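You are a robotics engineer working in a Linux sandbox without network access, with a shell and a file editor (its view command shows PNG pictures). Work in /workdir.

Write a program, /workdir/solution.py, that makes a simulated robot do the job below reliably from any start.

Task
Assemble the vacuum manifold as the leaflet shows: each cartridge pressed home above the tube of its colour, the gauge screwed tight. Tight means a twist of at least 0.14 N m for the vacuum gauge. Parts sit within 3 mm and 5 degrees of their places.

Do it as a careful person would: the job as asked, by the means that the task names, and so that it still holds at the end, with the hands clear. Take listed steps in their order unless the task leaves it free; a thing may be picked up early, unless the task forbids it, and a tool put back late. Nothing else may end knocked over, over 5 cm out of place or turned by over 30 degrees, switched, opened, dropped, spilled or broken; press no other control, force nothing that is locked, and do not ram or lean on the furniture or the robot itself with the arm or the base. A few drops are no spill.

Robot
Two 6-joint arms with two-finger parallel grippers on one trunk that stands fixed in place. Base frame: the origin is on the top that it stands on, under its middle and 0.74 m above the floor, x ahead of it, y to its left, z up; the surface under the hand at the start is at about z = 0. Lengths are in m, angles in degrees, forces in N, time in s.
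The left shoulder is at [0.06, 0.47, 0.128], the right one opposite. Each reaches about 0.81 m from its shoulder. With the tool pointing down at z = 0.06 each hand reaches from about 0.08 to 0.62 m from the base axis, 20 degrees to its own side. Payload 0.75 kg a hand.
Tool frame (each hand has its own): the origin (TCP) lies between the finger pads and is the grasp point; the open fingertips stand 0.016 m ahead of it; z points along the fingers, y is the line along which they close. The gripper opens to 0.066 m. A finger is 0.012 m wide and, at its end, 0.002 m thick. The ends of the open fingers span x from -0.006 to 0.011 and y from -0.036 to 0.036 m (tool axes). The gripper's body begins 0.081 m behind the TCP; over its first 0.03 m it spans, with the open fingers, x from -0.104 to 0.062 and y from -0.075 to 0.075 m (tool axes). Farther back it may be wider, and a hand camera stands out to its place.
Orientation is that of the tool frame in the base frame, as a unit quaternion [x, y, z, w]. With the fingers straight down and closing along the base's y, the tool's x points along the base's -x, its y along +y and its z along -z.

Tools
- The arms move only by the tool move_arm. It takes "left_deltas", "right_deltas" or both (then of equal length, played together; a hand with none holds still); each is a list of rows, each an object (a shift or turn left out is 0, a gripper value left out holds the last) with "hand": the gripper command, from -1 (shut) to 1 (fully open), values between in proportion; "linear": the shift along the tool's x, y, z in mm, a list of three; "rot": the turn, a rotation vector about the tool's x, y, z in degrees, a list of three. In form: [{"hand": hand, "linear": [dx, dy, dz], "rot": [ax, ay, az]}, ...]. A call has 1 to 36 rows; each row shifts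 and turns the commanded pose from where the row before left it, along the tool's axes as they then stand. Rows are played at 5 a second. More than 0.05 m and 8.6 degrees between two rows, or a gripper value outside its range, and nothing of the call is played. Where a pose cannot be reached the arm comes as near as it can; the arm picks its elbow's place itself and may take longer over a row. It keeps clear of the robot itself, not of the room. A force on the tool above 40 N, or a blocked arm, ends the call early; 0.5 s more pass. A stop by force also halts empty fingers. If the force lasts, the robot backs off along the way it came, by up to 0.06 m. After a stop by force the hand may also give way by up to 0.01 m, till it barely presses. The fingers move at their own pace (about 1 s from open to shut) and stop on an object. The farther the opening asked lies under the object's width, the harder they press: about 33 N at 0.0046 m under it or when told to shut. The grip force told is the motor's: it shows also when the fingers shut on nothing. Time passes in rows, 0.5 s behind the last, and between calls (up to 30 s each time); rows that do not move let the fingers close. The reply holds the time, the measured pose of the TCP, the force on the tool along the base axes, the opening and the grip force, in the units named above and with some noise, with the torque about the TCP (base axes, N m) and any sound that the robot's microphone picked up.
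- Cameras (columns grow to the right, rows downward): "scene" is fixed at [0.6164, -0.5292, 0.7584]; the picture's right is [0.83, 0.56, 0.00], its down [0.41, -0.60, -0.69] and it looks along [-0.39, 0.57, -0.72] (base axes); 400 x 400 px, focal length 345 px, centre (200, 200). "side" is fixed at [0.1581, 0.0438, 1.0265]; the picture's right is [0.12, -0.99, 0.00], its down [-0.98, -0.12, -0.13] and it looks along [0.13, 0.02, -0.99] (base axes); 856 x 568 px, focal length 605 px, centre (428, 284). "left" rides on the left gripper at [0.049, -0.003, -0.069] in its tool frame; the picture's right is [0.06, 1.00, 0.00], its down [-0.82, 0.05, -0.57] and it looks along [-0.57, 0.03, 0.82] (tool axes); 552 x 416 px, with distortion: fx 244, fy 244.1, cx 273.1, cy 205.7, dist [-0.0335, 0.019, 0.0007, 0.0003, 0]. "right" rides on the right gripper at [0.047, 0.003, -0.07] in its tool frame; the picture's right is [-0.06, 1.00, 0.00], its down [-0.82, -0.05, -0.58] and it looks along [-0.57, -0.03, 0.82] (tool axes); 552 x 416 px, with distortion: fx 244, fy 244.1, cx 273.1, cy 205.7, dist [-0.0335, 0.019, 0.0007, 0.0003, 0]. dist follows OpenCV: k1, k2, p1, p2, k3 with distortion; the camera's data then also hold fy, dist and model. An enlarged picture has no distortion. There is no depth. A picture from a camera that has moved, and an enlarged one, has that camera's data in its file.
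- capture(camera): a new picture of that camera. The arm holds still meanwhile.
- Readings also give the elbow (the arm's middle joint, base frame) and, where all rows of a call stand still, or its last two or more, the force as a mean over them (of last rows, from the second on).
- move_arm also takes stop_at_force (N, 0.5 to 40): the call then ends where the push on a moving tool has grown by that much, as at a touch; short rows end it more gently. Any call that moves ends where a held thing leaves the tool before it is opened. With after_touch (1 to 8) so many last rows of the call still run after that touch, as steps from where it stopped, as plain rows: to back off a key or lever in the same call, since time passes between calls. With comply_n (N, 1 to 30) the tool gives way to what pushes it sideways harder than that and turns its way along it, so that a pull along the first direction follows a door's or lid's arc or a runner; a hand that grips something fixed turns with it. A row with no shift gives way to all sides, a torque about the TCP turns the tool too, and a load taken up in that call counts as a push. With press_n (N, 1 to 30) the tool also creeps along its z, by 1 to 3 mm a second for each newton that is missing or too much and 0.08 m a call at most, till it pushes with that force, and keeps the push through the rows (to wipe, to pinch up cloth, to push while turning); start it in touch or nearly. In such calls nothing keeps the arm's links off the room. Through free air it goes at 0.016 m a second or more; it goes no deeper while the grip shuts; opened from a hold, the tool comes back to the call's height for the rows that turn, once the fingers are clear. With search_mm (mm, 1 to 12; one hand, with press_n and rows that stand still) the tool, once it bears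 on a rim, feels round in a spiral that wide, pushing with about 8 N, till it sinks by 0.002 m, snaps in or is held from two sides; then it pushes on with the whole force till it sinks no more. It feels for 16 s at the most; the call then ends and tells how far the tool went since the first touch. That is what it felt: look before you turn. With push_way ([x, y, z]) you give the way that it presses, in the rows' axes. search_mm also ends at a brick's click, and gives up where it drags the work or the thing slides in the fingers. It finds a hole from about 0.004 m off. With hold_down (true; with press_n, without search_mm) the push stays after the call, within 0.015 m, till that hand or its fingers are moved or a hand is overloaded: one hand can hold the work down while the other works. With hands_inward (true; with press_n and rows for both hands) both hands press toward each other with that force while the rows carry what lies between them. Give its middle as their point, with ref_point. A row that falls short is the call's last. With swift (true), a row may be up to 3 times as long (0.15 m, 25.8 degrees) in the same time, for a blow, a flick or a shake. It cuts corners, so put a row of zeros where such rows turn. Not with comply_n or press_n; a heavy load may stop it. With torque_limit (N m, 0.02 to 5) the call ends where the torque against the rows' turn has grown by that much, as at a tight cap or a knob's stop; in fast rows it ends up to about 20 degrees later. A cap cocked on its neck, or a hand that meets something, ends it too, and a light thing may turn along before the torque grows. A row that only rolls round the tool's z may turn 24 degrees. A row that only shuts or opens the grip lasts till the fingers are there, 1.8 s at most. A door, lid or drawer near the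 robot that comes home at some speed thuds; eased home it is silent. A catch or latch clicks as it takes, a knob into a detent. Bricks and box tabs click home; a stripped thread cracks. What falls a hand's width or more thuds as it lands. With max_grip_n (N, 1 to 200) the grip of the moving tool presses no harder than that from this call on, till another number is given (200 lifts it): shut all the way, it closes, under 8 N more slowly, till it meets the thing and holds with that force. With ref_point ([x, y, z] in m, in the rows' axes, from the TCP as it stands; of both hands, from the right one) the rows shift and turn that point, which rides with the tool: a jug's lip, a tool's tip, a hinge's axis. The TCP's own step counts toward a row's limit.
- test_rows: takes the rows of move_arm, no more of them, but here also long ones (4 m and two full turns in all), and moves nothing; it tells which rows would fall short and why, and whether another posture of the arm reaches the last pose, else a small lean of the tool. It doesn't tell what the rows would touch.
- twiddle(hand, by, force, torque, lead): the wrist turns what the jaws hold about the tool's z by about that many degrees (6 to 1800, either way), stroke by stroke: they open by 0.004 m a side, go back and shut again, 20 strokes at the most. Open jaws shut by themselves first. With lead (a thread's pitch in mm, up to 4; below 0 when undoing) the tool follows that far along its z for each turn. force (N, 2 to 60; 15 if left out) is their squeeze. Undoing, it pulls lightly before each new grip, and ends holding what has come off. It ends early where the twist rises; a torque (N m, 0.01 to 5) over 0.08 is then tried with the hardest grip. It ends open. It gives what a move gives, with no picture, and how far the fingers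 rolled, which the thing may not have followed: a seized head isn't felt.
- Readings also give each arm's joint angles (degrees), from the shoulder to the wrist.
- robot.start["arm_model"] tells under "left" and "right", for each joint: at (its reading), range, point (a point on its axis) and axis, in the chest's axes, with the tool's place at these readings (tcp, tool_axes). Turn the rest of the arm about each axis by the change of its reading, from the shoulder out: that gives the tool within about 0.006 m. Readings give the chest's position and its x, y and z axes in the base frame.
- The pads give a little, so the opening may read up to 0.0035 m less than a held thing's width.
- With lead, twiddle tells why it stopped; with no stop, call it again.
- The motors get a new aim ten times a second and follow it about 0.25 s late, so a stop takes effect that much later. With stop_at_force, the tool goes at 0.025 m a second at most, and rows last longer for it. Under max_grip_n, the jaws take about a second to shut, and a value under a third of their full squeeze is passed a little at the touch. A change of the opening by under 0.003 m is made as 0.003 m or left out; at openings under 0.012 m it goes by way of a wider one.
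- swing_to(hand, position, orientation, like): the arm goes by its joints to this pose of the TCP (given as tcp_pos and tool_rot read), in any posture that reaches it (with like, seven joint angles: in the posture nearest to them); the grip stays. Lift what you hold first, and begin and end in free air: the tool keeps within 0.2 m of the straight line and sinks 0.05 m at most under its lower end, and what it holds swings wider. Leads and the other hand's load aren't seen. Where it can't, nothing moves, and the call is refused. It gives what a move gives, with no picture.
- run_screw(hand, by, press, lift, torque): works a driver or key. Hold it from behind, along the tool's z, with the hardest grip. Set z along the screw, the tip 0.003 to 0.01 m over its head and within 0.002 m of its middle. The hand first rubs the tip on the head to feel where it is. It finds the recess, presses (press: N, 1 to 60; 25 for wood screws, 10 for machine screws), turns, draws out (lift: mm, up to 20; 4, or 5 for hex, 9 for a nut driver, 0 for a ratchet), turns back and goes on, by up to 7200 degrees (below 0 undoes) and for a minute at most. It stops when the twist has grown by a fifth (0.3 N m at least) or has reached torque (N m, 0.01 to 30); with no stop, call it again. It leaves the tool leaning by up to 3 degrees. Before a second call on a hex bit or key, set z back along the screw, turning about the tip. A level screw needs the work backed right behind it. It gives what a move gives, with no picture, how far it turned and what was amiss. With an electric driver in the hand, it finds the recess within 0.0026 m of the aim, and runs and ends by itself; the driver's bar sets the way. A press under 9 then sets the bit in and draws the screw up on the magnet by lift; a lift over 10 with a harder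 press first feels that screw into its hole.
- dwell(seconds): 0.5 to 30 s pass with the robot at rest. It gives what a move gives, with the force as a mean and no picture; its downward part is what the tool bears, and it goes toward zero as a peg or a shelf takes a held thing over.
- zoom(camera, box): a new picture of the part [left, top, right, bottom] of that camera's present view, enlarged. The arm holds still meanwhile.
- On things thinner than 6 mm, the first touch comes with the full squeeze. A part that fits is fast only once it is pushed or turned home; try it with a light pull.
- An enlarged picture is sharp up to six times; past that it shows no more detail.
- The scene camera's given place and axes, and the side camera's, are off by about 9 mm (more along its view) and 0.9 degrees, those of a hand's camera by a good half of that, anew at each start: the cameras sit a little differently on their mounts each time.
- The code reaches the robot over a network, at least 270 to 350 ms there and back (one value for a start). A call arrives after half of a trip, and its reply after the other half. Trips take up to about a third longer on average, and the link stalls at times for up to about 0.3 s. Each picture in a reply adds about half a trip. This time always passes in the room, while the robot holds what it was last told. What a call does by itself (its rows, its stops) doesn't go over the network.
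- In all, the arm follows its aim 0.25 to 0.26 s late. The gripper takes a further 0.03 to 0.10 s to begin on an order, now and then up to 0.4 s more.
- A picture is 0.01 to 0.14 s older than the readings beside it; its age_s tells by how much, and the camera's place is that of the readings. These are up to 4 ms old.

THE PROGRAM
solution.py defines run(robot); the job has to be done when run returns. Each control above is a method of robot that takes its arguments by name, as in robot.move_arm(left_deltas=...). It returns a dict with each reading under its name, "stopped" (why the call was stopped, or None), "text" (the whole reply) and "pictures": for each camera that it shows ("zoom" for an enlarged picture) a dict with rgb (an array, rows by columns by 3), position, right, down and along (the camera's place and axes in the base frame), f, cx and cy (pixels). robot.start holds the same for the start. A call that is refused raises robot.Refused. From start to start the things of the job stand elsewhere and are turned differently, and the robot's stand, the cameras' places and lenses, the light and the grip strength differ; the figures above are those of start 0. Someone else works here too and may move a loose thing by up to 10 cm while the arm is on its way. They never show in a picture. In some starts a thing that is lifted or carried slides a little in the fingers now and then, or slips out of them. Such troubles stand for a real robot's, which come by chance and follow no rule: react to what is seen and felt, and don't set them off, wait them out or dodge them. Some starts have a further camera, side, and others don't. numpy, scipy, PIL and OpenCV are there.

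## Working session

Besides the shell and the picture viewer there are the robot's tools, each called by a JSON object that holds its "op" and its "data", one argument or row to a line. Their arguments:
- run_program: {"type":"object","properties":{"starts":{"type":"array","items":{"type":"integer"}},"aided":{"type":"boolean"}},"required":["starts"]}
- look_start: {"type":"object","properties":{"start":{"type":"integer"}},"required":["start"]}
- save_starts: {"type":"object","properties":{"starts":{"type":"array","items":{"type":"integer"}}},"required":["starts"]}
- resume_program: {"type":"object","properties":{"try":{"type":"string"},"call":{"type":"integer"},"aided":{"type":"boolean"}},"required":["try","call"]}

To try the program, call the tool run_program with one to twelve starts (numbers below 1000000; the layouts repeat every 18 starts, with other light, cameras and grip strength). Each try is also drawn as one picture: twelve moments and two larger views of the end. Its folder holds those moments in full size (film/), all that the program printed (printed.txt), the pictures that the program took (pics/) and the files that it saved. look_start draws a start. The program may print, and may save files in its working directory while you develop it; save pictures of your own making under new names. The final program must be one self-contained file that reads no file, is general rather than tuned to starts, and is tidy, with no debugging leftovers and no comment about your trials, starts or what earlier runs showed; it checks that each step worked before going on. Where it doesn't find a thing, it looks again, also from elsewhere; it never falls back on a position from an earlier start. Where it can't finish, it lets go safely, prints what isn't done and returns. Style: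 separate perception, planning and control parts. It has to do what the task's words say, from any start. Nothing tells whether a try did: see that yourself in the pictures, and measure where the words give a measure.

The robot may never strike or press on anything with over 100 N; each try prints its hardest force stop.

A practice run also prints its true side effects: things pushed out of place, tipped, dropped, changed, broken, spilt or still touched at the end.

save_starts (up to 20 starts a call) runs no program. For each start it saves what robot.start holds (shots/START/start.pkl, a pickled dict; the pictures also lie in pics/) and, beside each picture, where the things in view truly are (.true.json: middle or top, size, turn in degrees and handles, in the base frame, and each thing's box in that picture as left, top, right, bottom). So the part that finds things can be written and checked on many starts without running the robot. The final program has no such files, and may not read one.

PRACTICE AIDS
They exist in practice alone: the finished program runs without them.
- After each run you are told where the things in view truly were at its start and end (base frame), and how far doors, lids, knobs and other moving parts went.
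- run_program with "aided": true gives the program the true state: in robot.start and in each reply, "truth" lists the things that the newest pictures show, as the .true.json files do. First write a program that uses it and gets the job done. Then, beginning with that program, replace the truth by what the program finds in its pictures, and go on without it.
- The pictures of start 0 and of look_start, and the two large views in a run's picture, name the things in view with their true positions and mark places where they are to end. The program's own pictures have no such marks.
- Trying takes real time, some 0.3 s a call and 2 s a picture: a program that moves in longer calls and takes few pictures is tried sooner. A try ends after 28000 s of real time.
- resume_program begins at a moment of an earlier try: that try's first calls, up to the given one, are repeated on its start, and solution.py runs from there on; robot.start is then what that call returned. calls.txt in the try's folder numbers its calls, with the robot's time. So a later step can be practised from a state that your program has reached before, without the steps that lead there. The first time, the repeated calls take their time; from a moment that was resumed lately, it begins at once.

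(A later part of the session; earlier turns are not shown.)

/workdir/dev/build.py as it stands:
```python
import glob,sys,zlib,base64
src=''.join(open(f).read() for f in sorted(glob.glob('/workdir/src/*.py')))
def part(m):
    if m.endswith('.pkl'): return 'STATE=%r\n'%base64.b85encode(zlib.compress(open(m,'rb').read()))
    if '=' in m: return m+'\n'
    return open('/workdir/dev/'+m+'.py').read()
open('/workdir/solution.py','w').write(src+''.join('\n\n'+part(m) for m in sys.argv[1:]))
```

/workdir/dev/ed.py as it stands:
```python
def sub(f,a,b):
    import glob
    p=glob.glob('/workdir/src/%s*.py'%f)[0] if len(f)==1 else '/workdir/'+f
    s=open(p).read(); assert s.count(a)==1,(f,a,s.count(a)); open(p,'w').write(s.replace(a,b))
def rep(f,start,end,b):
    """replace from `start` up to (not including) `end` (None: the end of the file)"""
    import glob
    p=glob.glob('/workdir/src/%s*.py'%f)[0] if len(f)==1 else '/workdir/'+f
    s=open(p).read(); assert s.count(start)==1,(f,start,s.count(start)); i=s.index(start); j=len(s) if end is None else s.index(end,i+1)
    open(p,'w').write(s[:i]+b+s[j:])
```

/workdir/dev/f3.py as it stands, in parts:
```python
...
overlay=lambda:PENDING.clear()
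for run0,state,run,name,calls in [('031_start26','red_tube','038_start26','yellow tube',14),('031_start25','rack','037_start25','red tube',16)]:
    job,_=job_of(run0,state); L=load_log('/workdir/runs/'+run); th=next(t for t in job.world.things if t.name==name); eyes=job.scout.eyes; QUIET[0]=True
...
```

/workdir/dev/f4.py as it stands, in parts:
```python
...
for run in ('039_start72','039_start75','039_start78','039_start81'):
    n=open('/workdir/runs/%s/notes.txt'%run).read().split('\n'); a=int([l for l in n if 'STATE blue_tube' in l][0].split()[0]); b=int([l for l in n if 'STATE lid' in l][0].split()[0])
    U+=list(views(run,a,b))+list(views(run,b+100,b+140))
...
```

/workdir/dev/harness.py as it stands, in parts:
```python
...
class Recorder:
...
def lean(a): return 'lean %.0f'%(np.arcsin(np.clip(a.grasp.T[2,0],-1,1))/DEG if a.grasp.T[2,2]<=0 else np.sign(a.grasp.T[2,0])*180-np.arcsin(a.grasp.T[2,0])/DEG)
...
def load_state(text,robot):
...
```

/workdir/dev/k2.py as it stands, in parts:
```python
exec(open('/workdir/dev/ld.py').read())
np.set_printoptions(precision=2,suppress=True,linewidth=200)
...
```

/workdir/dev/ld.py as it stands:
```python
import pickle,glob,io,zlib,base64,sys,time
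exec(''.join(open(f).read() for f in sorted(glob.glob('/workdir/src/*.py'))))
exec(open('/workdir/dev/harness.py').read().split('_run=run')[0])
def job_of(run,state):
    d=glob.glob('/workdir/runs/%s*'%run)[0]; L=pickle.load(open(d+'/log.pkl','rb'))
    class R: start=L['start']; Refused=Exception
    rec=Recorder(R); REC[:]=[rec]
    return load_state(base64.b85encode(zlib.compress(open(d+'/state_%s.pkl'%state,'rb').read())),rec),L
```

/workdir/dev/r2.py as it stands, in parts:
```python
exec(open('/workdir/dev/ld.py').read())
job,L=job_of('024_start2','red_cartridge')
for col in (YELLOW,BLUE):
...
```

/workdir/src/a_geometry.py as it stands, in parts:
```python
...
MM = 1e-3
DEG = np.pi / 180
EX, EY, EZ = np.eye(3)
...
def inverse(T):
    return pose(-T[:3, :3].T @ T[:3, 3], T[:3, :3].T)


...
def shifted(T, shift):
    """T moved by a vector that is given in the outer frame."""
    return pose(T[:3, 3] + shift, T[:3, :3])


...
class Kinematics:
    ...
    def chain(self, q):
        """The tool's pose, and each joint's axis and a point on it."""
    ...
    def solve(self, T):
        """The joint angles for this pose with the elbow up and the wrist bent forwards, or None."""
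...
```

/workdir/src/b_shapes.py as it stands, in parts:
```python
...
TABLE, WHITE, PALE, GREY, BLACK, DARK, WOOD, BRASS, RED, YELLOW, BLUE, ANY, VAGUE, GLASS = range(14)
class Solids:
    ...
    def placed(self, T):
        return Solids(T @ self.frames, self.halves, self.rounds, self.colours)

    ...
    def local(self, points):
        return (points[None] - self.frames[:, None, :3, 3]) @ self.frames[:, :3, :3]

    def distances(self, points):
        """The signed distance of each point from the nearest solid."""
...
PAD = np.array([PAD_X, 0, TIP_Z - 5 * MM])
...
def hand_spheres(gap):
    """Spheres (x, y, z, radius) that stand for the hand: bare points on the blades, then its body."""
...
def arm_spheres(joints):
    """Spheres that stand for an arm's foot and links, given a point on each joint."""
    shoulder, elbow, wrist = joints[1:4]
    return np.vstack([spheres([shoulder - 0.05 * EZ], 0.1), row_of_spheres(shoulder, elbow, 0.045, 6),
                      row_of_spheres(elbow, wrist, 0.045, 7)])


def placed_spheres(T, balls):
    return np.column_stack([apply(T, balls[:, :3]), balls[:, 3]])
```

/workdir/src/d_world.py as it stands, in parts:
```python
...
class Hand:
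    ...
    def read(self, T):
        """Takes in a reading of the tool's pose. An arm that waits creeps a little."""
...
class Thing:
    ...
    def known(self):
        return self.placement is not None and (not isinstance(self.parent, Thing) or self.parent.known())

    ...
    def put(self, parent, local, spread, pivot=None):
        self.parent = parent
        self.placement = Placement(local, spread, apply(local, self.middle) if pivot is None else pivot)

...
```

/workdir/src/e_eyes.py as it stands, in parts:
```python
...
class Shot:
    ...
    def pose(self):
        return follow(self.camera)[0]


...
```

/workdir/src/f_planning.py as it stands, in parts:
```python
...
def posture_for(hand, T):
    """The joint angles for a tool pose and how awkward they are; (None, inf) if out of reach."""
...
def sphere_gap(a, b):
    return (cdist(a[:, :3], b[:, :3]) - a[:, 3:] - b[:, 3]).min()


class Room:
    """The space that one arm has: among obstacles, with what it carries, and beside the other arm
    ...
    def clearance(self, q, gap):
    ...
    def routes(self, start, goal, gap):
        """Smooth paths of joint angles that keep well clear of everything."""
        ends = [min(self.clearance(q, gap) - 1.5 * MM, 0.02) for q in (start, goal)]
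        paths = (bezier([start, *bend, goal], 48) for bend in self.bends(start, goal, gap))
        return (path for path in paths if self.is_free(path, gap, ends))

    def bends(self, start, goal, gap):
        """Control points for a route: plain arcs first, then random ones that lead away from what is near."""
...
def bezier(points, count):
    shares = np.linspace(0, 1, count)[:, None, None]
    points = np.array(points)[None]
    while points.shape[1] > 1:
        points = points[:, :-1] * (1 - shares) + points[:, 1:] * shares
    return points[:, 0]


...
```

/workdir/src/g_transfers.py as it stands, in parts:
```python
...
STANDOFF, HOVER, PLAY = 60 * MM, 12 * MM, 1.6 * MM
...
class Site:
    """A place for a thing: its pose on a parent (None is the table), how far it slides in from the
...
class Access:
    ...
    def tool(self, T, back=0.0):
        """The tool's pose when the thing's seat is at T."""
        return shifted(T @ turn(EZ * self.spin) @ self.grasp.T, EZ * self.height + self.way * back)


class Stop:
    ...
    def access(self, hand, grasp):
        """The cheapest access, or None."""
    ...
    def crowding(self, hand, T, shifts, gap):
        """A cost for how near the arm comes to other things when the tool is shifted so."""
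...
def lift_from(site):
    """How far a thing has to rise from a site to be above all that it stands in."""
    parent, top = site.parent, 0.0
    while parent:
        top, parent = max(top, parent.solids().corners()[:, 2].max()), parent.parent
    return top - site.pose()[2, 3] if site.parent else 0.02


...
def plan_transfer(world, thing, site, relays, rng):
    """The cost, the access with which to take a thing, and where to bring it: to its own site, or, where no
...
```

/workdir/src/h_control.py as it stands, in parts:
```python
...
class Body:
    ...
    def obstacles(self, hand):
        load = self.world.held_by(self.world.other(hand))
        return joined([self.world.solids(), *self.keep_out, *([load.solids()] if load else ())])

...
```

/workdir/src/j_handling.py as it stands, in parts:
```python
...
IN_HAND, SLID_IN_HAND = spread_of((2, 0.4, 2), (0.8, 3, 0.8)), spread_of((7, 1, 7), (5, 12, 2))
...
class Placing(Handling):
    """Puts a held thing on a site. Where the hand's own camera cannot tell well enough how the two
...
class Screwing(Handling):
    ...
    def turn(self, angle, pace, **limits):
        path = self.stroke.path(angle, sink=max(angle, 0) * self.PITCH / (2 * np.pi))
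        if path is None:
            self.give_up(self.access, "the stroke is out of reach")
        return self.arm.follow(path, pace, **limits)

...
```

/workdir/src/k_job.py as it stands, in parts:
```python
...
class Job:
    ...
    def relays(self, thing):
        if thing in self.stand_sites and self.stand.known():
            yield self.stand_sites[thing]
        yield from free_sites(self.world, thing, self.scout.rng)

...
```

```bash
cd /workdir; awk '$1>=100 && $1<=132' runs/044_start107/notes.txt | grep -v " see \| MISS " | cut -c1-130;  awk '$1>=436 && $1<=470' runs/044_start107/notes.txt | grep -v " see \| MISS " | cut -c1-130; sed -n 449,456p runs/044_start107/calls.txt; sed -n 1,290p src/g_transfers.py
```

```text
100   slide 6: off [ 0.3 -0.6 -1.6] 0.2° F [ 9.8 19.6  1.8]
101   slide 14: off [-0.7  0.5  2.7] 0.4° F [4.6 8.3 2.3]
103   foot [-1.  -2.9 39.7] tilt [-1.2  2.2] doubt 1.16 
103   NOT IN 39.7 + 0.0
104   slide 8: off [-0.  -0.8 -2.4] 0.4° F [ 0.6  2.2 -2.6]
105   choose red tube 0 slid [-1.8  3.1 -2.5] [ 2.5  1.5 -0.1] 
106   slide 72: off [-0.2  0.1  2.8] 0.3° F [ -7.3 -15.5  -5.6]
109   slide 61: off [0.1 0.6 1. ] 0.2° F [-0.2  1.   2.2]
111   foot [ 0.9 -1.  49.7] tilt [-1.   0.2] doubt 0.48 
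112   slide 4: off [ 1.5 -0.6 -0.3] 0.2° F [-1.2 -2.1  2.2]
113   slide 2: off [-1.2 -0.7 -4. ] 0.4° F [ 7.2 13.4  0.6]
114   slide 4: off [-1.2 -0.7 -1.5] 0.5° F [-0.6 -0.8 -4. ]
115   slide 15: off [0.3 1.7 9.4] 1.4° F [2.7 4.5 9.3]
117   foot [-0.3  4.8 41.3] tilt [-1.1 -2.1] doubt 0.80 
117   NOT IN 41.3 + 0.0
118   slide 7: off [ 0.2 -0.1 -0.8] 0.3° F [ 3.2  7.5 -3.9]
119   choose red tube 0 slid [ 0.  -0.1 -0.8] [-0.  -0.1  0. ] 
120   slide 3: off [-0.9 -0.6  4.4] 0.6° F [ -5.5 -13.5  -2.6]
122   foot [-1.   0.1 53.5] tilt [-1.1 -0.5] doubt 0.81 
123   slide 8: off [-0.   0.5  1.3] 0.2° F [ -7.3 -14.3  -2.2]
124   slide 17: off [-0.3  1.3  7.5] 0.8° F [0.7 0.  9.1]
126   foot [-0.1 -1.3 36.8] tilt [-1.3  2. ] doubt 0.87 
126   IN 36.8 + 0.0
127   slide 19: off [-1.1  2.7 18.2] 1.5° F [4.8 7.8 8.4]
128   slide 64: off [ 2.8 -0.3 -9.5] 0.9° F [-2.  -4.4 -4.5]
128 TROUBLE the red tube is held up on its way down
128 PUT red tube on stand t=255 h 0 open 30 cost 0.0
436   slide 1: off [0.3 0.7 0.1] 0.1° F [3.6 3.1 3.6]
437   grip 29 -> 30.1 0.1
438   slide 60: off [ 0.7 -0.4 -0.5] 0.5° F [ 1.7  2.3 -4.6]
440   foot [-0.   0.2  0.6] tilt [0.3 0.1] doubt 0.31 
440 PLACED yellow cartridge [-0.   0.2  0.6] tilt [0.3 0.1] 
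440 STATE yellow_cartridge
440 TAKE left blue cartridge t=911 lean 90 open 38 cost 0.1
446   slide 39: off [ 0.7 -1.2  0.7] 0.4° F [ 2.4 -1.8  3.1]
448   slide 23: off [ 1.1 -1.1  2. ] 0.3° F [1.  0.3 3.9]
449   slide 3: off [ 0.4 -0.2  0.1] 0.4° F [ 1.  -1.7  3.8]
450   grip 0 -> 14.2 25.8
451   slide 35: off [-1.   2.  -3.1] 0.4° F [ 2.6 -2.5 -4.8]
452   choose blue cartridge 0 slid [ 0.2 -0.2 -0.2] [ 0.   0.4 -0. ] 
452 PUT blue cartridge on lid t=937 h 0 open 29 cost 0.3
453   slide 60: off [-1.4  1.6 -2.7] 0.2° F [ 1.3 -0.1 -5.2]
453 TROUBLE there is no free way for the left arm
453 PUT blue cartridge on None t=942 h 0 open 29 cost 0.1
456   choose blue cartridge 0 slid [-0.  -0.1 -0. ] [-0.1  0.  -0. ] 
458   slide 14: off [ 0.7 -0.8  1.2] 0.3° F [ 0.6 -0.8  5. ]
459   slide 29: off [ 1.8 -1.   1.9] 0.3° F [ 1.  -2.2  3.8]
460   slide 3: off [-0.2  0.4 -1.2] 0.2° F [-1.  -0.2  4.9]
461   slide 0: off [-0.1 -0.1  0. ] 0.2° F [-2.3  2.5  3.7]
462   grip 29 -> 29.3 0.0
463   slide 60: off [ 0.3  0.1 -3.4] 0.6° F [ 0.7  0.  -6.8]
464 PLACED blue cartridge [1.8 1.6 0.8] tilt [-14.9  55.3] 
464 TAKE left blue cartridge t=964 lean 75 open 38 cost 0.1
468   slide 38: off [ 0.4 -1.   4.2] 0.4° F [1.6 0.5 3.6]
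470   slide 6: off [0.2 0.  0.8] 0.4° F [-1.7  0.3  2.3]
449 933.1 s move_arm
450 934.5 s move_arm
451 936.8 s move_arm
452 937.1 s zoom
453 941.5 s move_arm
454 943.1 s test_rows
455 950.4 s move_arm
456 950.8 s zoom


# =============================================================================
# Planning, part 2: which hand takes a thing, how it holds it, and where it looks from
# =============================================================================

STANDOFF, HOVER, PLAY = 60 * MM, 12 * MM, 1.6 * MM


class Grasp:
    """The tool's pose in a thing's frame, the width between the pads, and how much this hold is disliked."""

    def __init__(self, T, width, cost=0.0):
        self.T, self.width, self.cost = T, width, cost


def grasps(spot, width, back, yaws, leans, cost=0.0, best_lean=0):
    """Grasps that have a spot between the pads, `back` behind the fingertips (mm and degrees)."""
    return [Grasp(tool_down(np.array(spot) * MM, yaw * DEG, lean * DEG) @ pose((-PAD_X, 0, back * MM - TIP_Z)),
                  width * MM, cost + ((lean - best_lean) / 50) ** 2) for yaw in yaws for lean in leans]


def awkward_grasps(width, heights):
    """Shallow grasps across a slim thing, for where it lies close to something."""
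    return [grasp for z in heights for side in (1, -1) for grasp in grasps(
        (0, 0, z), width, 3.2, [0], side * np.arange(45, 136, 22.5), cost=1, best_lean=side * 90)]


def underside_grasps(xs, z, width):
    return [grasp for x in xs for grasp in grasps((x, 0, z), width, 4.5, (0, 180), range(130, 231, 20), 1, 180)]


RACK_GRASPS = (grasps((37, 0, 76), 30, 7, (90, 270), range(-60, 61, 10))
               + grasps((33, 0, 76), 8, 7, (0, 180), range(-40, 41, 10), cost=0.3)
               + underside_grasps([0], 1.5, 43))
LID_GRASPS = (grasps((4, 0, 15), 58, 4.5, (0, 180), range(-40, 41, 10))
              + grasps((0, 0, 27), 14, 5, range(0, 360, 45), range(-60, 61, 20), cost=3)
              + underside_grasps([-36, 40], 11, 58))
TUBE_GRASPS = (grasps((0, 0, 68), 16, 7, [0], range(-20, 21, 10))
               + grasps((0, 0, 70), 16, 4.5, [0], range(-60, 61, 10), cost=0.2)
               + awkward_grasps(16, (20, 40, 60)))
GAUGE_GRASPS = (grasps((0, 0, 29), 42, 8, [0], range(-70, 71, 10))
                + grasps((0, 0, 28), 42, 5, [0], range(130, 231, 10), cost=1, best_lean=180))
SCREWING_GRASPS = [Grasp(tool_down(29 * MM * EZ, 0, lean * DEG) @ pose((0, 0, 7 * MM - TIP_Z)), 42 * MM, abs(lean) / 15)
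                   for lean in (0, 15, -15, 30, -30, 45, -45)]
CARTRIDGE_GRASPS = awkward_grasps(15.5, (20, 40, 60)) + [
    grasp for lean, z in ((30, 36), (40, 43), (50, 47), (60, 50), (75, 50), (90, 45), (90, 30), (100, 40), (105, 40),
                          (110, 40), (120, 40), (135, 40))
    for side in (1, -1) for grasp in grasps((0, 0, z), 15.5, 4.5, [0], [side * lean], best_lean=side * 65)]


class Site:
    """A place for a thing: its pose on a parent (None is the table), how far it slides in from the
    mouth, how far above its seat it may be let go, and whether it has to be pressed home."""

    def __init__(self, parent, local, depth=0.0, fall=0.0, snaps=False):
        self.parent, self.local, self.depth, self.fall, self.snaps = parent, local, depth, fall, snaps

    def pose(self):
        return (self.parent.pose() if self.parent else np.eye(4)) @ self.local

    def offset(self, thing):
        """How far a thing is from here: sideways, upwards, and in angle."""
        T = inverse(self.pose()) @ thing.pose()
        angle = angle_between(T[:3, 2], EZ) if thing.is_round else np.linalg.norm(rotation_vector(T[:3, :3]))
        return np.linalg.norm(T[:2, 3]), T[2, 3], angle

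    def holds(self, thing):
        if not thing.known() or thing.parent is not self.parent:
            return False
        aside, above, angle = self.offset(thing)
        return aside < 3.5 * MM and abs(above) + thing.slope() / 2 < max(3 * MM, self.depth / 9) and angle < 4.5 * DEG


class Access:
    """How a hand gets at a thing at a site: the thing's spin there, how high above its seat it is
    held, the fingers' opening, and the way along which the open hand comes or goes."""

    def __init__(self, hand, grasp, spin, height, opening, way, cost):
        self.hand, self.grasp, self.spin, self.height = hand, grasp, spin, height
        self.opening, self.way, self.cost = opening, way, cost

    def tool(self, T, back=0.0):
        """The tool's pose when the thing's seat is at T."""
        return shifted(T @ turn(EZ * self.spin) @ self.grasp.T, EZ * self.height + self.way * back)


class Stop:
    """A site at which a thing is taken up or put down, with the best access for each hand and grasp."""

    def __init__(self, world, thing, site, taking):
        self.thing, self.site, self.T = thing, site, site.pose()
        margins = [(22, 0), (14, 0.1), (8, 0.4), (5, 1.5)] if taking else [(14, 0), (8, 0.05), (4, 0.2)]
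        self.margins = np.array(margins) * (MM, 1)
        self.rolls = (0, 12, -12, 24, -24, 36, -36, 46, -46) if taking else (0,)
        self.heights = np.arange(0, (0 if taking else site.fall) + MM, 3 * MM)
        others = TABLE_TOP.placed(pose(-3 * MM * EZ)) + world.solids(thing)[1:]
        self.rooms = {hand: Room(world, hand, others) for hand in world.hands}
        self.lift = HOVER + lift_from(site)
        self.postures, self.access = functools.cache(self.postures), functools.cache(self.access)

    def spins(self, grasp):
        """How a round thing may be taken to be turned, each with a cost: if it lies, the fingers close about level."""
        up, closing = self.T[2, :3], grasp.T[:3, 1]
        if not self.thing.is_round:
            return [(0.0, 0.0)]
        if up[2] > 0.7:
            return [(spin * DEG, 0.0) for spin in range(0, 360, 10)]
        level = np.arctan2(up[1], up[0]) - np.arctan2(closing[1], closing[0])
        return [(level + (side + roll) * DEG, abs(roll) / 15) for side in (90, -90) for roll in self.rolls]

    def postures(self, hand, grasp):
        """The spins at which the tool can be at the seat and above it, the least awkward first."""
        found = []
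        for spin, cost in self.spins(grasp):
            T = self.T @ turn(EZ * spin) @ grasp.T
            low, low_cost = posture_for(hand, T) if T[2, 2] < 0.1 else (None, np.inf)
            if low is not None:
                high, high_cost = posture_for(hand, shifted(T, EZ * self.lift))
                if high is not None and np.abs(high - low).max() < 60 * DEG:
                    failures = sum(np.less(apart(T, failed), (0.03, 25 * DEG)).all()
                                   for failed in self.thing.failed_grips)
                    found.append((cost + 0.7 * low_cost + 0.3 * high_cost + 0.6 * failures ** 2, spin))
        return sorted(found)

    def access(self, hand, grasp):
        """The cheapest access, or None."""
        best = None
        for cost, spin in self.postures(hand, grasp):
            T = self.T @ turn(EZ * spin) @ grasp.T
            ways = [-T[:3, 2]] if -T[2, 2] > 0.99 else [-T[:3, 2], unit(EZ - T[:3, 2]), EZ]
            for height, (margin, dislike) in itertools.product(self.heights, self.margins):
                least = cost + dislike + 0.3 * (height > 0) + height / 0.012
                opening = min(grasp.width + margin, FULL_GAP)
                if least >= (best.cost if best else np.inf) or self.crowding(hand, T, [EZ * height], opening) > 9:
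                    continue
                lifting = self.crowding(hand, T, np.outer(np.linspace(height, self.lift, 4), EZ), grasp.width)
                for way in ways if lifting < 9 else ():
                    shifts = EZ * height + np.outer([0, 0.12, 0.3, 0.6, 1], way) * STANDOFF
                    total = least + max(lifting, self.crowding(hand, T, shifts, opening))
                    if total < (best.cost if best else np.inf) and self.slips_off(T, shifts - EZ * height, opening):
                        best = Access(hand, grasp, spin, height, opening, way, total)
        return best

    def crowding(self, hand, T, shifts, gap):
        """A cost for how near the arm comes to other things when the tool is shifted so."""
        least = np.inf
        for shift in shifts:
            q = posture_for(hand, shifted(T, shift))[0]
            least = min(least, -1 if q is None else self.rooms[hand].clearance(q, gap))
            if least < 1.2 * MM:
                return np.inf
        return 2 * shortfall(least, 7 * MM, 1.2 * MM)

    def slips_off(self, T, shifts, gap):
        """Whether the open hand passes the thing itself."""
        balls = placed_spheres(T, hand_spheres(round(gap, 3)))
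        own = self.thing.shape.placed(self.T)
        return all((own.distances(balls[:, :3] + shift) - balls[:, 3]).min() > 1.5 * MM for shift in shifts)


def lift_from(site):
    """How far a thing has to rise from a site to be above all that it stands in."""
    parent, top = site.parent, 0.0
    while parent:
        top, parent = max(top, parent.solids().corners()[:, 2].max()), parent.parent
    return top - site.pose()[2, 3] if site.parent else 0.02


def best_transfer(hands, source, target):
    """The cheapest (cost, access to take, access to put) for one hand, or None."""
    bounds = []
    for hand, grasp in itertools.product(hands, source.thing.grasps):
        first = source.postures(hand, grasp)
        second = first and target.postures(hand, grasp)
        if second:
            bounds.append((grasp.cost + first[0][0] + second[0][0], hand, grasp))
    best = None
    for bound, hand, grasp in sorted(bounds, key=lambda entry: entry[0]):
        if best and bound >= best[0]:
            break
        take = source.access(hand, grasp)
        put = take and target.access(hand, grasp)
        if put and (not best or grasp.cost + take.cost + put.cost < best[0]):
            best = grasp.cost + take.cost + put.cost, take, put
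    return best


def free_sites(world, thing, rng):
    """Sites on the table with room around the thing, at random."""
    others, surface = world.solids(thing)[1:], thing.shape.surface()
    for rest in thing.rests[:1] * 300 + thing.rests * 400:
        place = flat_pose(rng.uniform(0.08, 0.52), rng.uniform(-0.42, 0.42), rng.uniform(0, 2 * np.pi))
        T = place @ shifted(rest, -apply(rest, thing.middle) * (1, 1, 0))
        if others.distances(apply(T, surface)).min() > 0.03:
            yield Site(None, T)


class Meeting:
    """Where one hand passes a thing to the other: the giver's posture, and each hand's access."""

    def __init__(self, T, take, put):
        self.giving, self.taking = (
            Access(access.hand, access.grasp, 0, 0, access.opening, -(T @ access.grasp.T)[:3, 2], 0)
            for access in (take, put))
        postures = [posture_for(access.hand, access.tool(T, back))
                    for access in (self.giving, self.taking) for back in (0, STANDOFF)]
        self.postures, self.cost = [q for q, _ in postures], np.mean([cost for _, cost in postures])

    def is_clear(self, world, thing):
        giver, taker, obstacles = self.giving.hand, self.taking.hand, world.solids(thing)
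        given, left, taken, waiting = self.postures
        load = thing.shape.placed(inverse(self.giving.grasp.T))
        return (Room(world, giver, obstacles, load).clearance(given, FULL_GAP) > 0.03
                and Room(world, taker, obstacles, beside=[given]).clearance(taken, FULL_GAP) > 6 * MM
                and Room(world, taker, obstacles, beside=[given]).clearance(waiting, FULL_GAP) > 0.025
                and Room(world, giver, obstacles, beside=[taken]).clearance(left, FULL_GAP) > 0.025)


def plan_hand_over(world, source, target, rng):
    """The (cost, access to take, meeting) for turning a thing over between the hands, or None.
    They meet with its top somewhat upwards, where that is well lit."""
    thing, best = source.thing, None
    takes, puts = ([access for access in itertools.starmap(stop.access, itertools.product(world.hands, thing.grasps))
                    if access] for stop in (source, target))
    pairs = [(take, put) for take in takes for put in puts if take.hand is not put.hand]
    for _ in range(12000 if pairs else 0):
        take, put = pairs[rng.integers(len(pairs))]
        cost = take.cost + take.grasp.cost + put.cost + put.grasp.cost
        T = flat_pose(rng.uniform(0.2, 0.45), rng.uniform(-0.15, 0.15), rng.uniform(0, 7), rng.uniform(0.24, 0.36))
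        T = T @ turn(EY * rng.uniform(35, 65) * DEG) @ turn(EZ * rng.uniform(0, 7))
        if not best or cost < best[0]:
            meeting = Meeting(T, take, put)
            if cost + meeting.cost < (best[0] if best else np.inf) and meeting.is_clear(world, thing):
                best = cost + meeting.cost, take, meeting
    return best


def plan_relay(world, source, target, relays):
    """The (cost, access to take, relay) for putting a thing down on the way and taking it anew, or None."""
    def plans():
        for relay in relays:
            first = best_transfer(world.hands, source, Stop(world, source.thing, relay, taking=False))
            second = first and best_transfer(world.hands, Stop(world, source.thing, relay, taking=True), target)
            if second:
                yield 1.5 + 0.5 * first[0] + second[0], first[1], relay

    return min(itertools.islice(plans(), 12), key=lambda plan: plan[0], default=None)


def plan_transfer(world, thing, site, relays, rng):
    """The cost, the access with which to take a thing, and where to bring it: to its own site, or, where no
    hand can well do both, to a relay or to the other hand. None if there is no way."""
    source = Stop(world, thing, Site(thing.parent, thing.placement.local()), taking=True)
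    target = Stop(world, thing, site, taking=False)
    direct = best_transfer(world.hands, source, target)
    plans = [(direct[0], direct[1], site)] if direct else []
    can_take = any(itertools.starmap(source.access, itertools.product(world.hands, thing.grasps)))
    if can_take and thing.parent is None and (not direct or direct[0] > 3.5):
        upside_down = not thing.is_round and thing.pose()[2, 2] < -0.5
        plans.append(plan_hand_over(world, source, target, rng) if upside_down else
                     plan_relay(world, source, target, relays))
    return min(filter(None, plans), key=lambda plan: plan[0], default=None)


def viewpoint(room, solids, hidden_by, distances, slant, earlier, rng):
    """A (cost, posture) from which a hand's camera sees these solids well, at about this slant,
    and not from where they were looked at earlier."""
    hand, corners = room.hand, solids.corners()
    spot = (corners.min(0) + corners.max(0)) / 2
    probes = spot + (corners[rng.permutation(len(corners))[:32]] - spot) * 0.8
    best = np.inf, None
    for _ in range(700):
        off, distance = rng.uniform(-25, 20) * DEG, rng.uniform(*distances)
        T = looking_at(hand, spot, distance, rng.uniform(-np.pi, np.pi), slant + off, rng.uniform(-np.pi, np.pi))
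        q, cost = posture_for(hand, T)
        eye = apply(T, hand.mount.T[:3, 3])
        cost += (off / (30 * DEG)) ** 2 + distance / distances[1]
        cost += sum(shortfall(np.linalg.norm(np.cross(unit(eye - spot), unit(other - spot))), 0.8, 0.3)
                    for other in earlier)
        if cost < best[0]:
            framed = hand.lens.shows(hand.lens.project(apply(inverse(T @ hand.mount.T), corners))).mean()
            cost += 4 * (1 - framed) + 0.15 * np.abs(q - hand.joints()).max()
        if cost < best[0]:
            cost += 5 * hidden_share(eye, probes, hidden_by, room.other)
        if cost < best[0] and room.clearance(q, FULL_GAP) > 0.025:
            best = cost, q
    return best
```

```bash
cd /workdir; export OMP_NUM_THREADS=1 OPENBLAS_NUM_THREADS=1; cat > dev/k5.py <<'E'
exec(open('/workdir/dev/ld.py').read())
for run,state,col in (('044_start107','yellow_cartridge',BLUE),('043_start91','red_cartridge',YELLOW)):
    job,L=job_of(run,state); w=job.world; th=job.cartridges[col]; site=job.sites[th]
    cost,acc,goal=plan_transfer(w,th,site,job.relays(th),job.scout.rng); hand=acc.hand
    print(run,cost,hand.name,lean(acc))
    T=shifted(acc.tool(th.pose()),EZ*0.035); q0=hand.kinematics.solve(T)
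    th.put(hand,inverse(turn(EZ*acc.spin)@acc.grasp.T),IN_HAND,PAD); th.width=acc.grasp.width; hand.gap=0.014
    p=Placing(job.scout,th,site); q1=hand.kinematics.solve(p.tool(p.stop.lift+6*MM))
    room=Room(w,hand,job.body.obstacles(hand),th.shape.placed(th.placement.local()))
    print(q0/DEG,q1/DEG,room.clearance(q0,0.014)/MM,room.clearance(q1,0.014)/MM,p.stop.lift)
    t=time.time(); n=len(list(room.routes(q0,q1,0.014))); print('routes',n,time.time()-t)
    path=bezier([q0,q0+(q1-q0)*.3,q0+(q1-q0)*.7,q1],48); print(np.array([room.clearance(q,0.014)/MM for q in path]))
    for up in (0.02,0.04,0.06,0.1):
        q2=posture_for(hand,p.tool(p.stop.lift+6*MM+up))[0]
        print(up,None if q2 is None else (room.clearance(q2,0.014)/MM,len(list(room.routes(q0,q2,0.014)))))
E
python3 dev/k5.py
```

```text
044_start107 0.6489462544726203 left lean 90
[ 37.5  25.6  87.7   2.7  66.  105.2] [ 86.3  38.5  81.4 -80.4 106.  -58.6] 34.736488760570566 15.73489710648358 0.022616439976910863
routes 0 1.493370771408081
[ 34.7  31.9  29.3  26.9  24.7  22.8  21.3  17.7  11.5   5.8   0.4  -4.5  -8.9 -13.  -16.6 -19.2 -18.9 -17.4 -20.9 -20.8 -23.1 -26.3 -29.4 -30.6 -29.7 -32.1 -34.8 -35.4 -33.7 -42.  -42.9
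 -40.8 -43.6 -44.8 -41.2 -42.1 -39.6 -30.4 -21.4 -12.7  -8.7  -6.4  -6.2  -1.9   2.9   7.8  12.7  15.7]
0.02 (np.float64(11.255591492847827), 8)
0.04 (np.float64(3.8845064247721437), 158)
0.06 (np.float64(2.2120398758062874), 328)
0.1 (np.float64(2.564317198258961), 451)
043_start91 1.0072621923431742 right lean -90
[55.1 53.4 37.2 -1.2 87.1 27.7] [ 93.4  23.  108.9 -86.   95.3 132.2] 31.591811780659743 12.67711516542616 0.02286963099472109
routes 0 0.7757902145385742
[ 31.6  30.9  30.5  29.5  23.5  17.6  11.7   5.8   0.   -5.6 -11.1 -16.1 -18.7 -19.9 -21.  -22.1 -27.4 -32.1 -35.8 -38.  -38.9 -38.9 -38.1 -36.1 -32.7 -28.2 -24.9 -23.3 -22.7 -24.4 -26.6
 -25.1 -23.2 -23.8 -18.2 -12.4  -6.5  -2.8  -2.6  -1.2   3.2   7.5   9.6   7.8   8.4  11.6  11.8  12.7]
0.02 (np.float64(12.512321564884981), 0)
0.04 (np.float64(3.5385342029918485), 57)
0.06 (np.float64(-5.1684096592737525), 385)
0.1 (np.float64(-6.25397057567334), 561)
```

```bash
cd /workdir; export OMP_NUM_THREADS=1 OPENBLAS_NUM_THREADS=1; cat >> dev/k5.py <<'E'
    def parts(q,gap=0.014):
        T, _, joints = hand.kinematics.chain(q); links = arm_spheres(joints)
        body = placed_spheres(T, np.vstack([room.load, hand_spheres(round(gap, 3))])); large = np.vstack([links[4:], body[body[:, 3] > 0]])
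        o=[(room.obstacles[i:i+1].distances(b[:,:3])-b[:,3]).min() for b in (large,body[body[:,3]==0]) for i in range(len(room.obstacles))]
        k=int(np.argmin(o)); 
        return np.array([sphere_gap(np.vstack([large, body[::6]]), room.other) - 0.01, sphere_gap(body, links[:1]) - 0.016, sphere_gap(body[::3], links[1:6]), sphere_gap(body[-3:], links[7:11]) + 0.04,o[k]])/MM,k//len(room.obstacles),room.obstacles.frames[k%len(room.obstacles),:3,3]/MM
    for up in (0,0.02,0.04,0.1): print(up,parts(hand.kinematics.solve(p.tool(p.stop.lift+6*MM+up))))
    for b in itertools.islice(room.bends(q0,q1,0.014),9,15):
        path=bezier([q0,*b,q1],48); c=np.array([room.clearance(q,0.014)/MM for q in path]); print(c[::2].round(),parts(path[c.argmin()]))
E
python3 dev/k5.py | grep -v "^0.0. (np\|^0.1 (np"
```

```text
044_start107 0.6489462544726203 left lean 90
[ 37.5  25.6  87.7   2.7  66.  105.2] [ 86.3  38.5  81.4 -80.4 106.  -58.6] 34.736488760570566 15.73489710648358 0.022616439976910863
routes 0 1.4287171363830566
[ 34.7  31.9  29.3  26.9  24.7  22.8  21.3  17.7  11.5   5.8   0.4  -4.5  -8.9 -13.  -16.6 -19.2 -18.9 -17.4 -20.9 -20.8 -23.1 -26.3 -29.4 -30.6 -29.7 -32.1 -34.8 -35.4 -33.7 -42.  -42.9
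 -40.8 -43.6 -44.8 -41.2 -42.1 -39.6 -30.4 -21.4 -12.7  -8.7  -6.4  -6.2  -1.9   2.9   7.8  12.7  15.7]
0 (array([304.3, 275.8, 188.2, 143.6,  15.7]), 1, array([286.2,  92.4, 190.8]))
0.02 (array([309. , 280.5, 186.5, 141.5,  11.3]), 0, array([  0.,   0., 625.]))
0.04 (array([314.5, 286.1, 185.1, 139.1,   3.9]), 0, array([  0.,   0., 625.]))
0.1 (array([335.5, 307.8, 183.8, 131.5,   2.6]), 0, array([  0.,   0., 625.]))
[35. 40. 40. 40. 38. 40. 40. 40. 40. 40. 40. 40. 40. 40. 40. 40. 40. 40. 40. 33. 20. 17.  3.  7.] (array([318.9, 277.4, 191.8, 146.7,   0.7]), 1, array([286.2,  92.4, 190.8]))
[35. 40. 40. 40. 40. 40. 40. 40. 40. 40. 40. 40. 40. 40. 40. 40. 40. 40. 40. 39. 25. 15.  7. 11.] (array([321.6, 280.3, 185.7, 141.8,   7.2]), 0, array([  0.,   0., 625.]))
[35. 40. 40. 40. 40. 40. 40. 40. 40. 40. 40. 40. 40. 40. 40. 40. 40. 40. 35. 21. 11.  5.  4.  8.] (array([322.2, 281.4, 183.5, 139.9,   3.1]), 0, array([  0.,   0., 625.]))
[35. 40. 40. 40. 40. 40. 40. 40. 40. 40. 40. 40. 40. 40. 40. 40. 40. 40. 40. 40. 40. 40. 19.  5.] (array([314.2, 277.6, 188.9, 144.4,   5.4]), 1, array([286.2,  92.4, 190.8]))
[35. 40. 40. 40. 40. 40. 40. 40. 40. 40. 40. 40. 40. 40. 40. 40. 40. 40. 40. 39. 24. 13.  7.  8.] (array([322.9, 281.2, 184.2, 140.5,   4.8]), 0, array([  0.,   0., 625.]))
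[35. 40. 40. 40. 40. 40. 40. 40. 40. 40. 40. 40. 40. 40. 40. 40. 40. 40. 40. 37. 17.  5.  2.  3.] (array([357.2, 288.7, 177.9, 135. ,   2. ]), 0, array([  0.,   0., 625.]))
043_start91 1.0072621923431742 right lean -90
[55.1 53.4 37.2 -1.2 87.1 27.7] [ 93.4  23.  108.9 -86.   95.3 132.2] 31.591811780659743 12.67711516542616 0.02286963099472109
routes 0 0.7339856624603271
[ 31.6  30.9  30.5  29.5  23.5  17.6  11.7   5.8   0.   -5.6 -11.1 -16.1 -18.7 -19.9 -21.  -22.1 -27.4 -32.1 -35.8 -38.  -38.9 -38.9 -38.1 -36.1 -32.7 -28.2 -24.9 -23.3 -22.7 -24.4 -26.6
 -25.1 -23.2 -23.8 -18.2 -12.4  -6.5  -2.8  -2.6  -1.2   3.2   7.5   9.6   7.8   8.4  11.6  11.8  12.7]
0 (array([369. , 205.4, 173.8,  78.2,  12.7]), 1, array([ 245.4, -121.3,  190.8]))
0.02 (array([372.7, 210.8, 179. ,  81.9,  12.5]), 1, array([ 245.4, -121.3,  190.8]))
0.04 (array([377.2, 217.3, 179.7,  85.9,   3.5]), 0, array([  0.,   0., 625.]))
0.1 (array([395.1, 242.3, 181. ,  99. ,  -6.3]), 0, array([  0.,   0., 625.]))
[32. 40. 40. 40. 40. 40. 40. 40. 40. 40. 40. 40. 40. 40. 40. 40. 40. 30. 19.  8. -1. -7. -3.  8.] (array([385.9, 224.7, 175.7,  83.7,  -8.2]), 0, array([  0.,   0., 625.]))
[32. 40. 40. 40. 40. 40. 40. 40. 40. 40. 40. 40. 40. 40. 40. 39. 26. 14.  6. -0. -4. -6.  2. 10.] (array([396. , 219.9, 173.8,  75.2,  -5.9]), 0, array([  0.,   0., 625.]))
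[32. 40. 40. 40. 40. 40. 40. 40. 40. 40. 40. 40. 40. 40. 40. 40. 32. 24. 18. 13.  8.  2. -2. 10.] (array([397.7, 216. , 169.6,  70.9,  -2.3]), 0, array([  0.,   0., 625.]))
[32. 40. 40. 40. 40. 40. 40. 40. 40. 40. 40. 40. 40. 40. 40. 40. 40. 40. 36. 23. 10. -1. -7.  7.] (array([394.4, 223.8, 174. ,  79.3,  -7.4]), 0, array([  0.,   0., 625.]))
[32. 40. 40. 40. 40. 40. 40. 40. 40. 40. 40. 40. 40. 40. 40. 40. 40. 40. 30. 19.  9.  2. -4.  9.] (array([398. , 217.5, 171.4,  72.1,  -3.6]), 0, array([  0.,   0., 625.]))
[32. 40. 40. 40. 40. 40. 40. 40. 40. 40. 40. 40. 40. 40. 40. 40. 40. 40. 40. 40. 38. 20.  5.  6.] (array([402.8, 217. , 168.8,  69.8,  -1.3]), 0, array([  0.,   0., 625.]))
```

```bash
cd /workdir; export OMP_NUM_THREADS=1 OPENBLAS_NUM_THREADS=1; cat > dev/k6.py <<'E'
exec(open('/workdir/dev/ld.py').read())
import os
ORDER=['survey','rack','red_tube','yellow_tube','blue_tube','lid','tight','red_cartridge','yellow_cartridge']
out={}
for d in sorted(glob.glob('/workdir/runs/04[34]_*')):
    run=os.path.basename(d); L=pickle.load(open(d+'/log.pkl','rb')); start=L['start']; del L
    for k,state in enumerate(ORDER):
        class R: Refused=Exception
        R.start=start; rec=Recorder(R); REC[:]=[rec]
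        job=load_state(base64.b85encode(zlib.compress(open(d+'/state_%s.pkl'%state,'rb').read(),1)),rec)
        w=job.world; th=list(job.sites)[k]; site=job.sites[th]
        if not th.known(): continue
        t=time.time(); plan=plan_transfer(w,th,site,job.relays(th),job.scout.rng); t=time.time()-t
        if not plan: out[run,k]=None; continue
        cost,acc,goal=plan; hand=acc.hand
        T=shifted(acc.tool(th.pose()),EZ*(HOVER+lift_from(Site(th.parent,th.placement.local()))+3*MM)); q0=hand.kinematics.solve(T)
        th.put(hand,inverse(turn(EZ*acc.spin)@acc.grasp.T),IN_HAND,PAD); th.width=acc.grasp.width; hand.gap=th.width
        p=Placing(job.scout,th,goal); q1=hand.kinematics.solve(p.tool(p.stop.lift+6*MM))
        room=Room(w,hand,job.body.obstacles(hand),th.shape.placed(th.placement.local()))
        n=len(list(itertools.islice(room.routes(q0,q1,th.width),3)))
        out[run,k]=(th.name,hand.name,lean(acc),round(p.access.spin/DEG),goal is site,n,round(cost,2),round(t,1))
        if n<3: print(run,out[run,k],flush=True)
pickle.dump(out,open(sys.argv[1],'wb'))
E
time python3 dev/k6.py /tmp/a.pkl
```

```text
043_start91 ('yellow cartridge', 'right', 'lean -90', 270, True, 0, np.float64(1.01), 0.4)
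043_start91 ('blue cartridge', 'left', 'lean 75', 120, True, 2, np.float64(0.47), 0.8)
044_start100 ('red cartridge', 'right', 'lean -90', 330, True, 2, np.float64(0.61), 0.6)
044_start107 ('blue cartridge', 'left', 'lean 90', 110, True, 0, np.float64(0.65), 0.6)
real	9m25.644s
user	9m7.644s
sys	0m9.615s
```

```bash
cd /workdir; export OMP_NUM_THREADS=1 OPENBLAS_NUM_THREADS=1; cp -r src src_bak_044; python3 - <<'E'
exec(open('dev/ed.py').read())
sub('g',"""                for way in ways if lifting < 9 else ():
""","""                if lifting < 9 and self.site.snaps:
                    lifting = max(lifting, min(self.crowding(hand, T, [EZ * (self.lift + STANDOFF)], grasp.width), 1))
                for way in ways if lifting < 9 else ():
""")
E
sed -i 's/for k,state in enumerate(ORDER):/for k,state in list(enumerate(ORDER))[int(sys.argv[2]):]:/' dev/k6.py; time python3 dev/k6.py /tmp/b.pkl 6; python3 - <<'E'
import pickle
a,b=pickle.load(open('/tmp/a.pkl','rb')),pickle.load(open('/tmp/b.pkl','rb'))
for k in b:
    if a[k][:5]!=b[k][:5] or a[k][6]!=b[k][6]: print(k,a[k],b[k])
E
```

```text
043_start91 ('blue cartridge', 'left', 'lean 75', 120, True, 2, np.float64(0.47), 0.8)
('043_start89', 8) ('blue cartridge', 'left', 'lean 90', 100, True, 3, np.float64(0.71), 0.8) ('blue cartridge', 'left', 'lean 90', 80, True, 3, np.float64(0.82), 1.0)
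('043_start91', 7) ('yellow cartridge', 'right', 'lean -90', 270, True, 0, np.float64(1.01), 0.4) ('yellow cartridge', 'right', 'lean -90', 280, True, 3, np.float64(1.08), 0.4)
('043_start95', 6) ('red cartridge', 'right', 'lean 75', 140, True, 3, np.float64(1.46), 0.2) ('red cartridge', 'right', 'lean 75', 140, True, 3, np.float64(1.81), 0.3)
('044_start100', 6) ('red cartridge', 'right', 'lean -90', 330, True, 2, np.float64(0.61), 0.6) ('red cartridge', 'right', 'lean -90', 340, True, 3, np.float64(0.65), 0.6)
('044_start107', 8) ('blue cartridge', 'left', 'lean 90', 110, True, 0, np.float64(0.65), 0.6) ('blue cartridge', 'left', 'lean 90', 80, True, 3, np.float64(0.83), 1.0)
real	1m59.432s
user	1m49.903s
sys	0m8.301s
```

```bash
cd /workdir; export OMP_NUM_THREADS=1 OPENBLAS_NUM_THREADS=1; python3 - <<'E'
exec(open('dev/ed.py').read())
sub('g',"""                lifting = self.crowding(hand, T, np.outer(np.linspace(height, self.lift, 4), EZ), grasp.width)
                if lifting < 9 and self.site.snaps:
                    lifting = max(lifting, min(self.crowding(hand, T, [EZ * (self.lift + STANDOFF)], grasp.width), 1))
""","""                lifting = self.lifting(hand, T, height, grasp.width)
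""")
sub('g',"""    def crowding(self, hand, T, shifts, gap):
""","""    def lifting(self, hand, T, height, gap):
        \"\"\"A cost for the way up. A route down between the parts on the lid also wants room overhead.\"\"\"
        cost = self.crowding(hand, T, np.outer(np.linspace(height, self.lift, 4), EZ), gap)
        overhead = self.crowding(hand, T, [EZ * (self.lift + STANDOFF)], gap) if self.site.snaps else 0
        return max(cost, min(overhead, 1))

    def crowding(self, hand, T, shifts, gap):
""")
E
python3 dev/lint.py; python3 dev/build.py harness; cat src/i_scout.py
```

```text
once: ['__add__']
attrs never read: []
unused in extend {'parent'}
unused in approach {'blind'}


# =============================================================================
# Looking around: the first survey, closer views, and the search for what is lost
# =============================================================================

# Joint angles from which a hand camera overlooks its half of the table, well above all things.
OVERLOOKS = np.array([[25, -19, 87, 32, 75, 108], [-2, -35, 110, 48, 92, 76], [67, -13, 74, -14, 96, 28],
                      [46, -28, 88, -32, 108, -101], [109, -23, 91, -38, 93, -161]]) * DEG
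MORE_OVERLOOKS = np.array([[75, -14, 82, -32, 86, -130], [37, -28, 88, 32, 107, 103],
                           [62, -25, 96, 13, 69, 120]]) * DEG
LEVELS, TILTS = np.array([6, 20, 32, 56, 80, 110]) * MM, np.array([0, 25, 45, 68, 90, 180]) * DEG
UNSURVEYED = box((60, 900), 650, (0, 110), ANY) + box((430, 900), 450, (0, 265), ANY)


class Scout:
    def __init__(self, eyes, body):
        self.eyes, self.body, self.world = eyes, body, eyes.world
        self.rng = np.random.default_rng(0)

    def look(self, hand, things, close_on=None):
        """Takes a picture from where the hand is and fits these things to it."""
        shot = self.eyes.shoot(hand, close_on)
        self.eyes.track_all(shot, things)
        return shot

    def free_hands(self):
        return [hand for hand in self.world.hands if not self.world.held_by(hand)]

    def go_to_view(self, solids, hidden_by, distances, slant, earlier):
        """Takes a free hand to a new viewpoint on some solids, and gives that hand."""
        views = [(*viewpoint(Room(self.world, hand, self.body.obstacles(hand)), solids, hidden_by, distances,
                             slant, earlier, self.rng), hand) for hand in self.free_hands()]
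        _, posture, hand = min(views, key=lambda view: view[0])
        self.body.travel(hand, posture, FULL_GAP)
        earlier.append(apply(hand.pose(), hand.mount.T[:3, 3]))
        return hand

    def overlook(self, postures):
        for hand in self.free_hands():
            for posture in postures:
                self.body.travel(hand, posture, FULL_GAP)
                yield self.eyes.shoot(hand)

    def survey(self, large, small):
        """Finds the things that lie about, the large ones first. Gives the pictures."""
        shots, self.body.keep_out = [], [UNSURVEYED]
        for postures in (OVERLOOKS, MORE_OVERLOOKS):
            shots += self.overlook(postures)
            for wanted in (large, large + small):
                for shot in shots:
                    for thing in wanted:
                        self.eyes.track(shot, thing)
                    for thing in wanted:
                        if not thing.known():
                            self.eyes.discover(shot, thing, thing.rests[:1])
            if all(thing.known() for thing in large + small):
                break
        self.body.keep_out = []
        return shots

    def verify(self, thing, seen_from=()):
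        """Looks at a thing from new viewpoints until it is seen. If it isn't, it is lost."""
        earlier = list(seen_from)
        for slant in (20, 35, 35):
            hand = self.go_to_view(thing.solids(), self.world.solids(thing), (0.16, 0.3), slant * DEG, earlier)
            if thing in self.look(hand, thing.family(), close_on=thing.solids()).seen:
                return
        thing.lose()

    def inspect(self, things):
        """Looks at things that stand together, and again at each one that does not show."""
        solids = joined([thing.solids() for thing in things])
        hand = self.go_to_view(solids, self.world.solids(*things), (0.22, 0.35), 45 * DEG, [])
        seen = self.look(hand, things[0].family() + things, close_on=solids).seen
        for thing in things:
            if thing not in seen:
                self.verify(thing)

    def search_views(self, thing):
        """Pictures from around the place where a thing was last, then of the whole table."""
        if thing.last_pose is not None:
            around, earlier = box(90, 90, (0, 10), ANY).placed(flat_pose(*thing.last_pose[:2, 3], 0)), []
            for slant in (15, 25, 25):
                yield self.eyes.shoot(self.go_to_view(around, self.world.solids(), (0.26, 0.4), slant * DEG, earlier))
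        yield from self.overlook(np.vstack([OVERLOOKS, MORE_OVERLOOKS]))

    def find(self, thing, sites):
        """Searches the table, and these sites, for a lost thing."""
        for hand in self.world.hands:
            if hand.pose()[2, 3] < 0.15:
                self.body.arms[hand].back_off(EZ * (0.16 - hand.pose()[2, 3]))
        height = np.ptp(thing.shape.corners()[:, 2]) / MM
        self.body.keep_out = [box((60, 900), 650, (0, min(height + 35, 120)), ANY)]
        try:
            for shot in self.search_views(thing):
                self.eyes.track_all(shot, [other for other in self.world.things if other.parent is None])
                if self.recognise(shot, thing, sites):
                    self.verify(thing, seen_from=[shot.pose()[:3, 3]])
                    if thing.known():
                        return
        finally:
            self.body.keep_out = []
        raise Trouble(f"the {thing.name} cannot be found")

    def recognise(self, shot, thing, sites):
        """Whether a lost thing shows on the table, propped on something where it fell, or at one of these sites."""
        places = [(site.parent, Placement(site.local, spread_of((2, 2, 4), 3)))
                  for site in sites if site.parent.known()]
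        return (self.eyes.discover(shot, thing, thing.rests) or self.recognise_propped(shot, thing)
                or self.eyes.choose(shot, thing, places))

    def recognise_propped(self, shot, thing):
        """Tries all heights and tilts near where a thing was lost, and enlarges the likeliest spots."""
        if thing.last_pose is None or not thing.grasps:
            return False
        tilted = [turn(EY * tilt) for tilt in TILTS] if thing.is_round else thing.rests
        rests = [shifted(T, (*thing.last_pose[:2, 3], level - thing.shape.placed(T).surface()[:, 2].min()))
                 for T in tilted for level in LEVELS]
        for T in self.eyes.hunches(shot, thing, rests, 0.2)[:4]:
            sight = unit(apply(T, thing.middle) - shot.pose()[:3, 3])
            guesses = [shifted(T, sight * farther * MM) for farther in (0, -10, 10, -20, 20)]
            places = [(None, Placement(guess, spread_of(4, 7), apply(guess, thing.middle))) for guess in guesses]
            if self.eyes.choose(self.eyes.shoot(shot.hand, thing.shape.placed(T)), thing, places):
                return True
        return False
```

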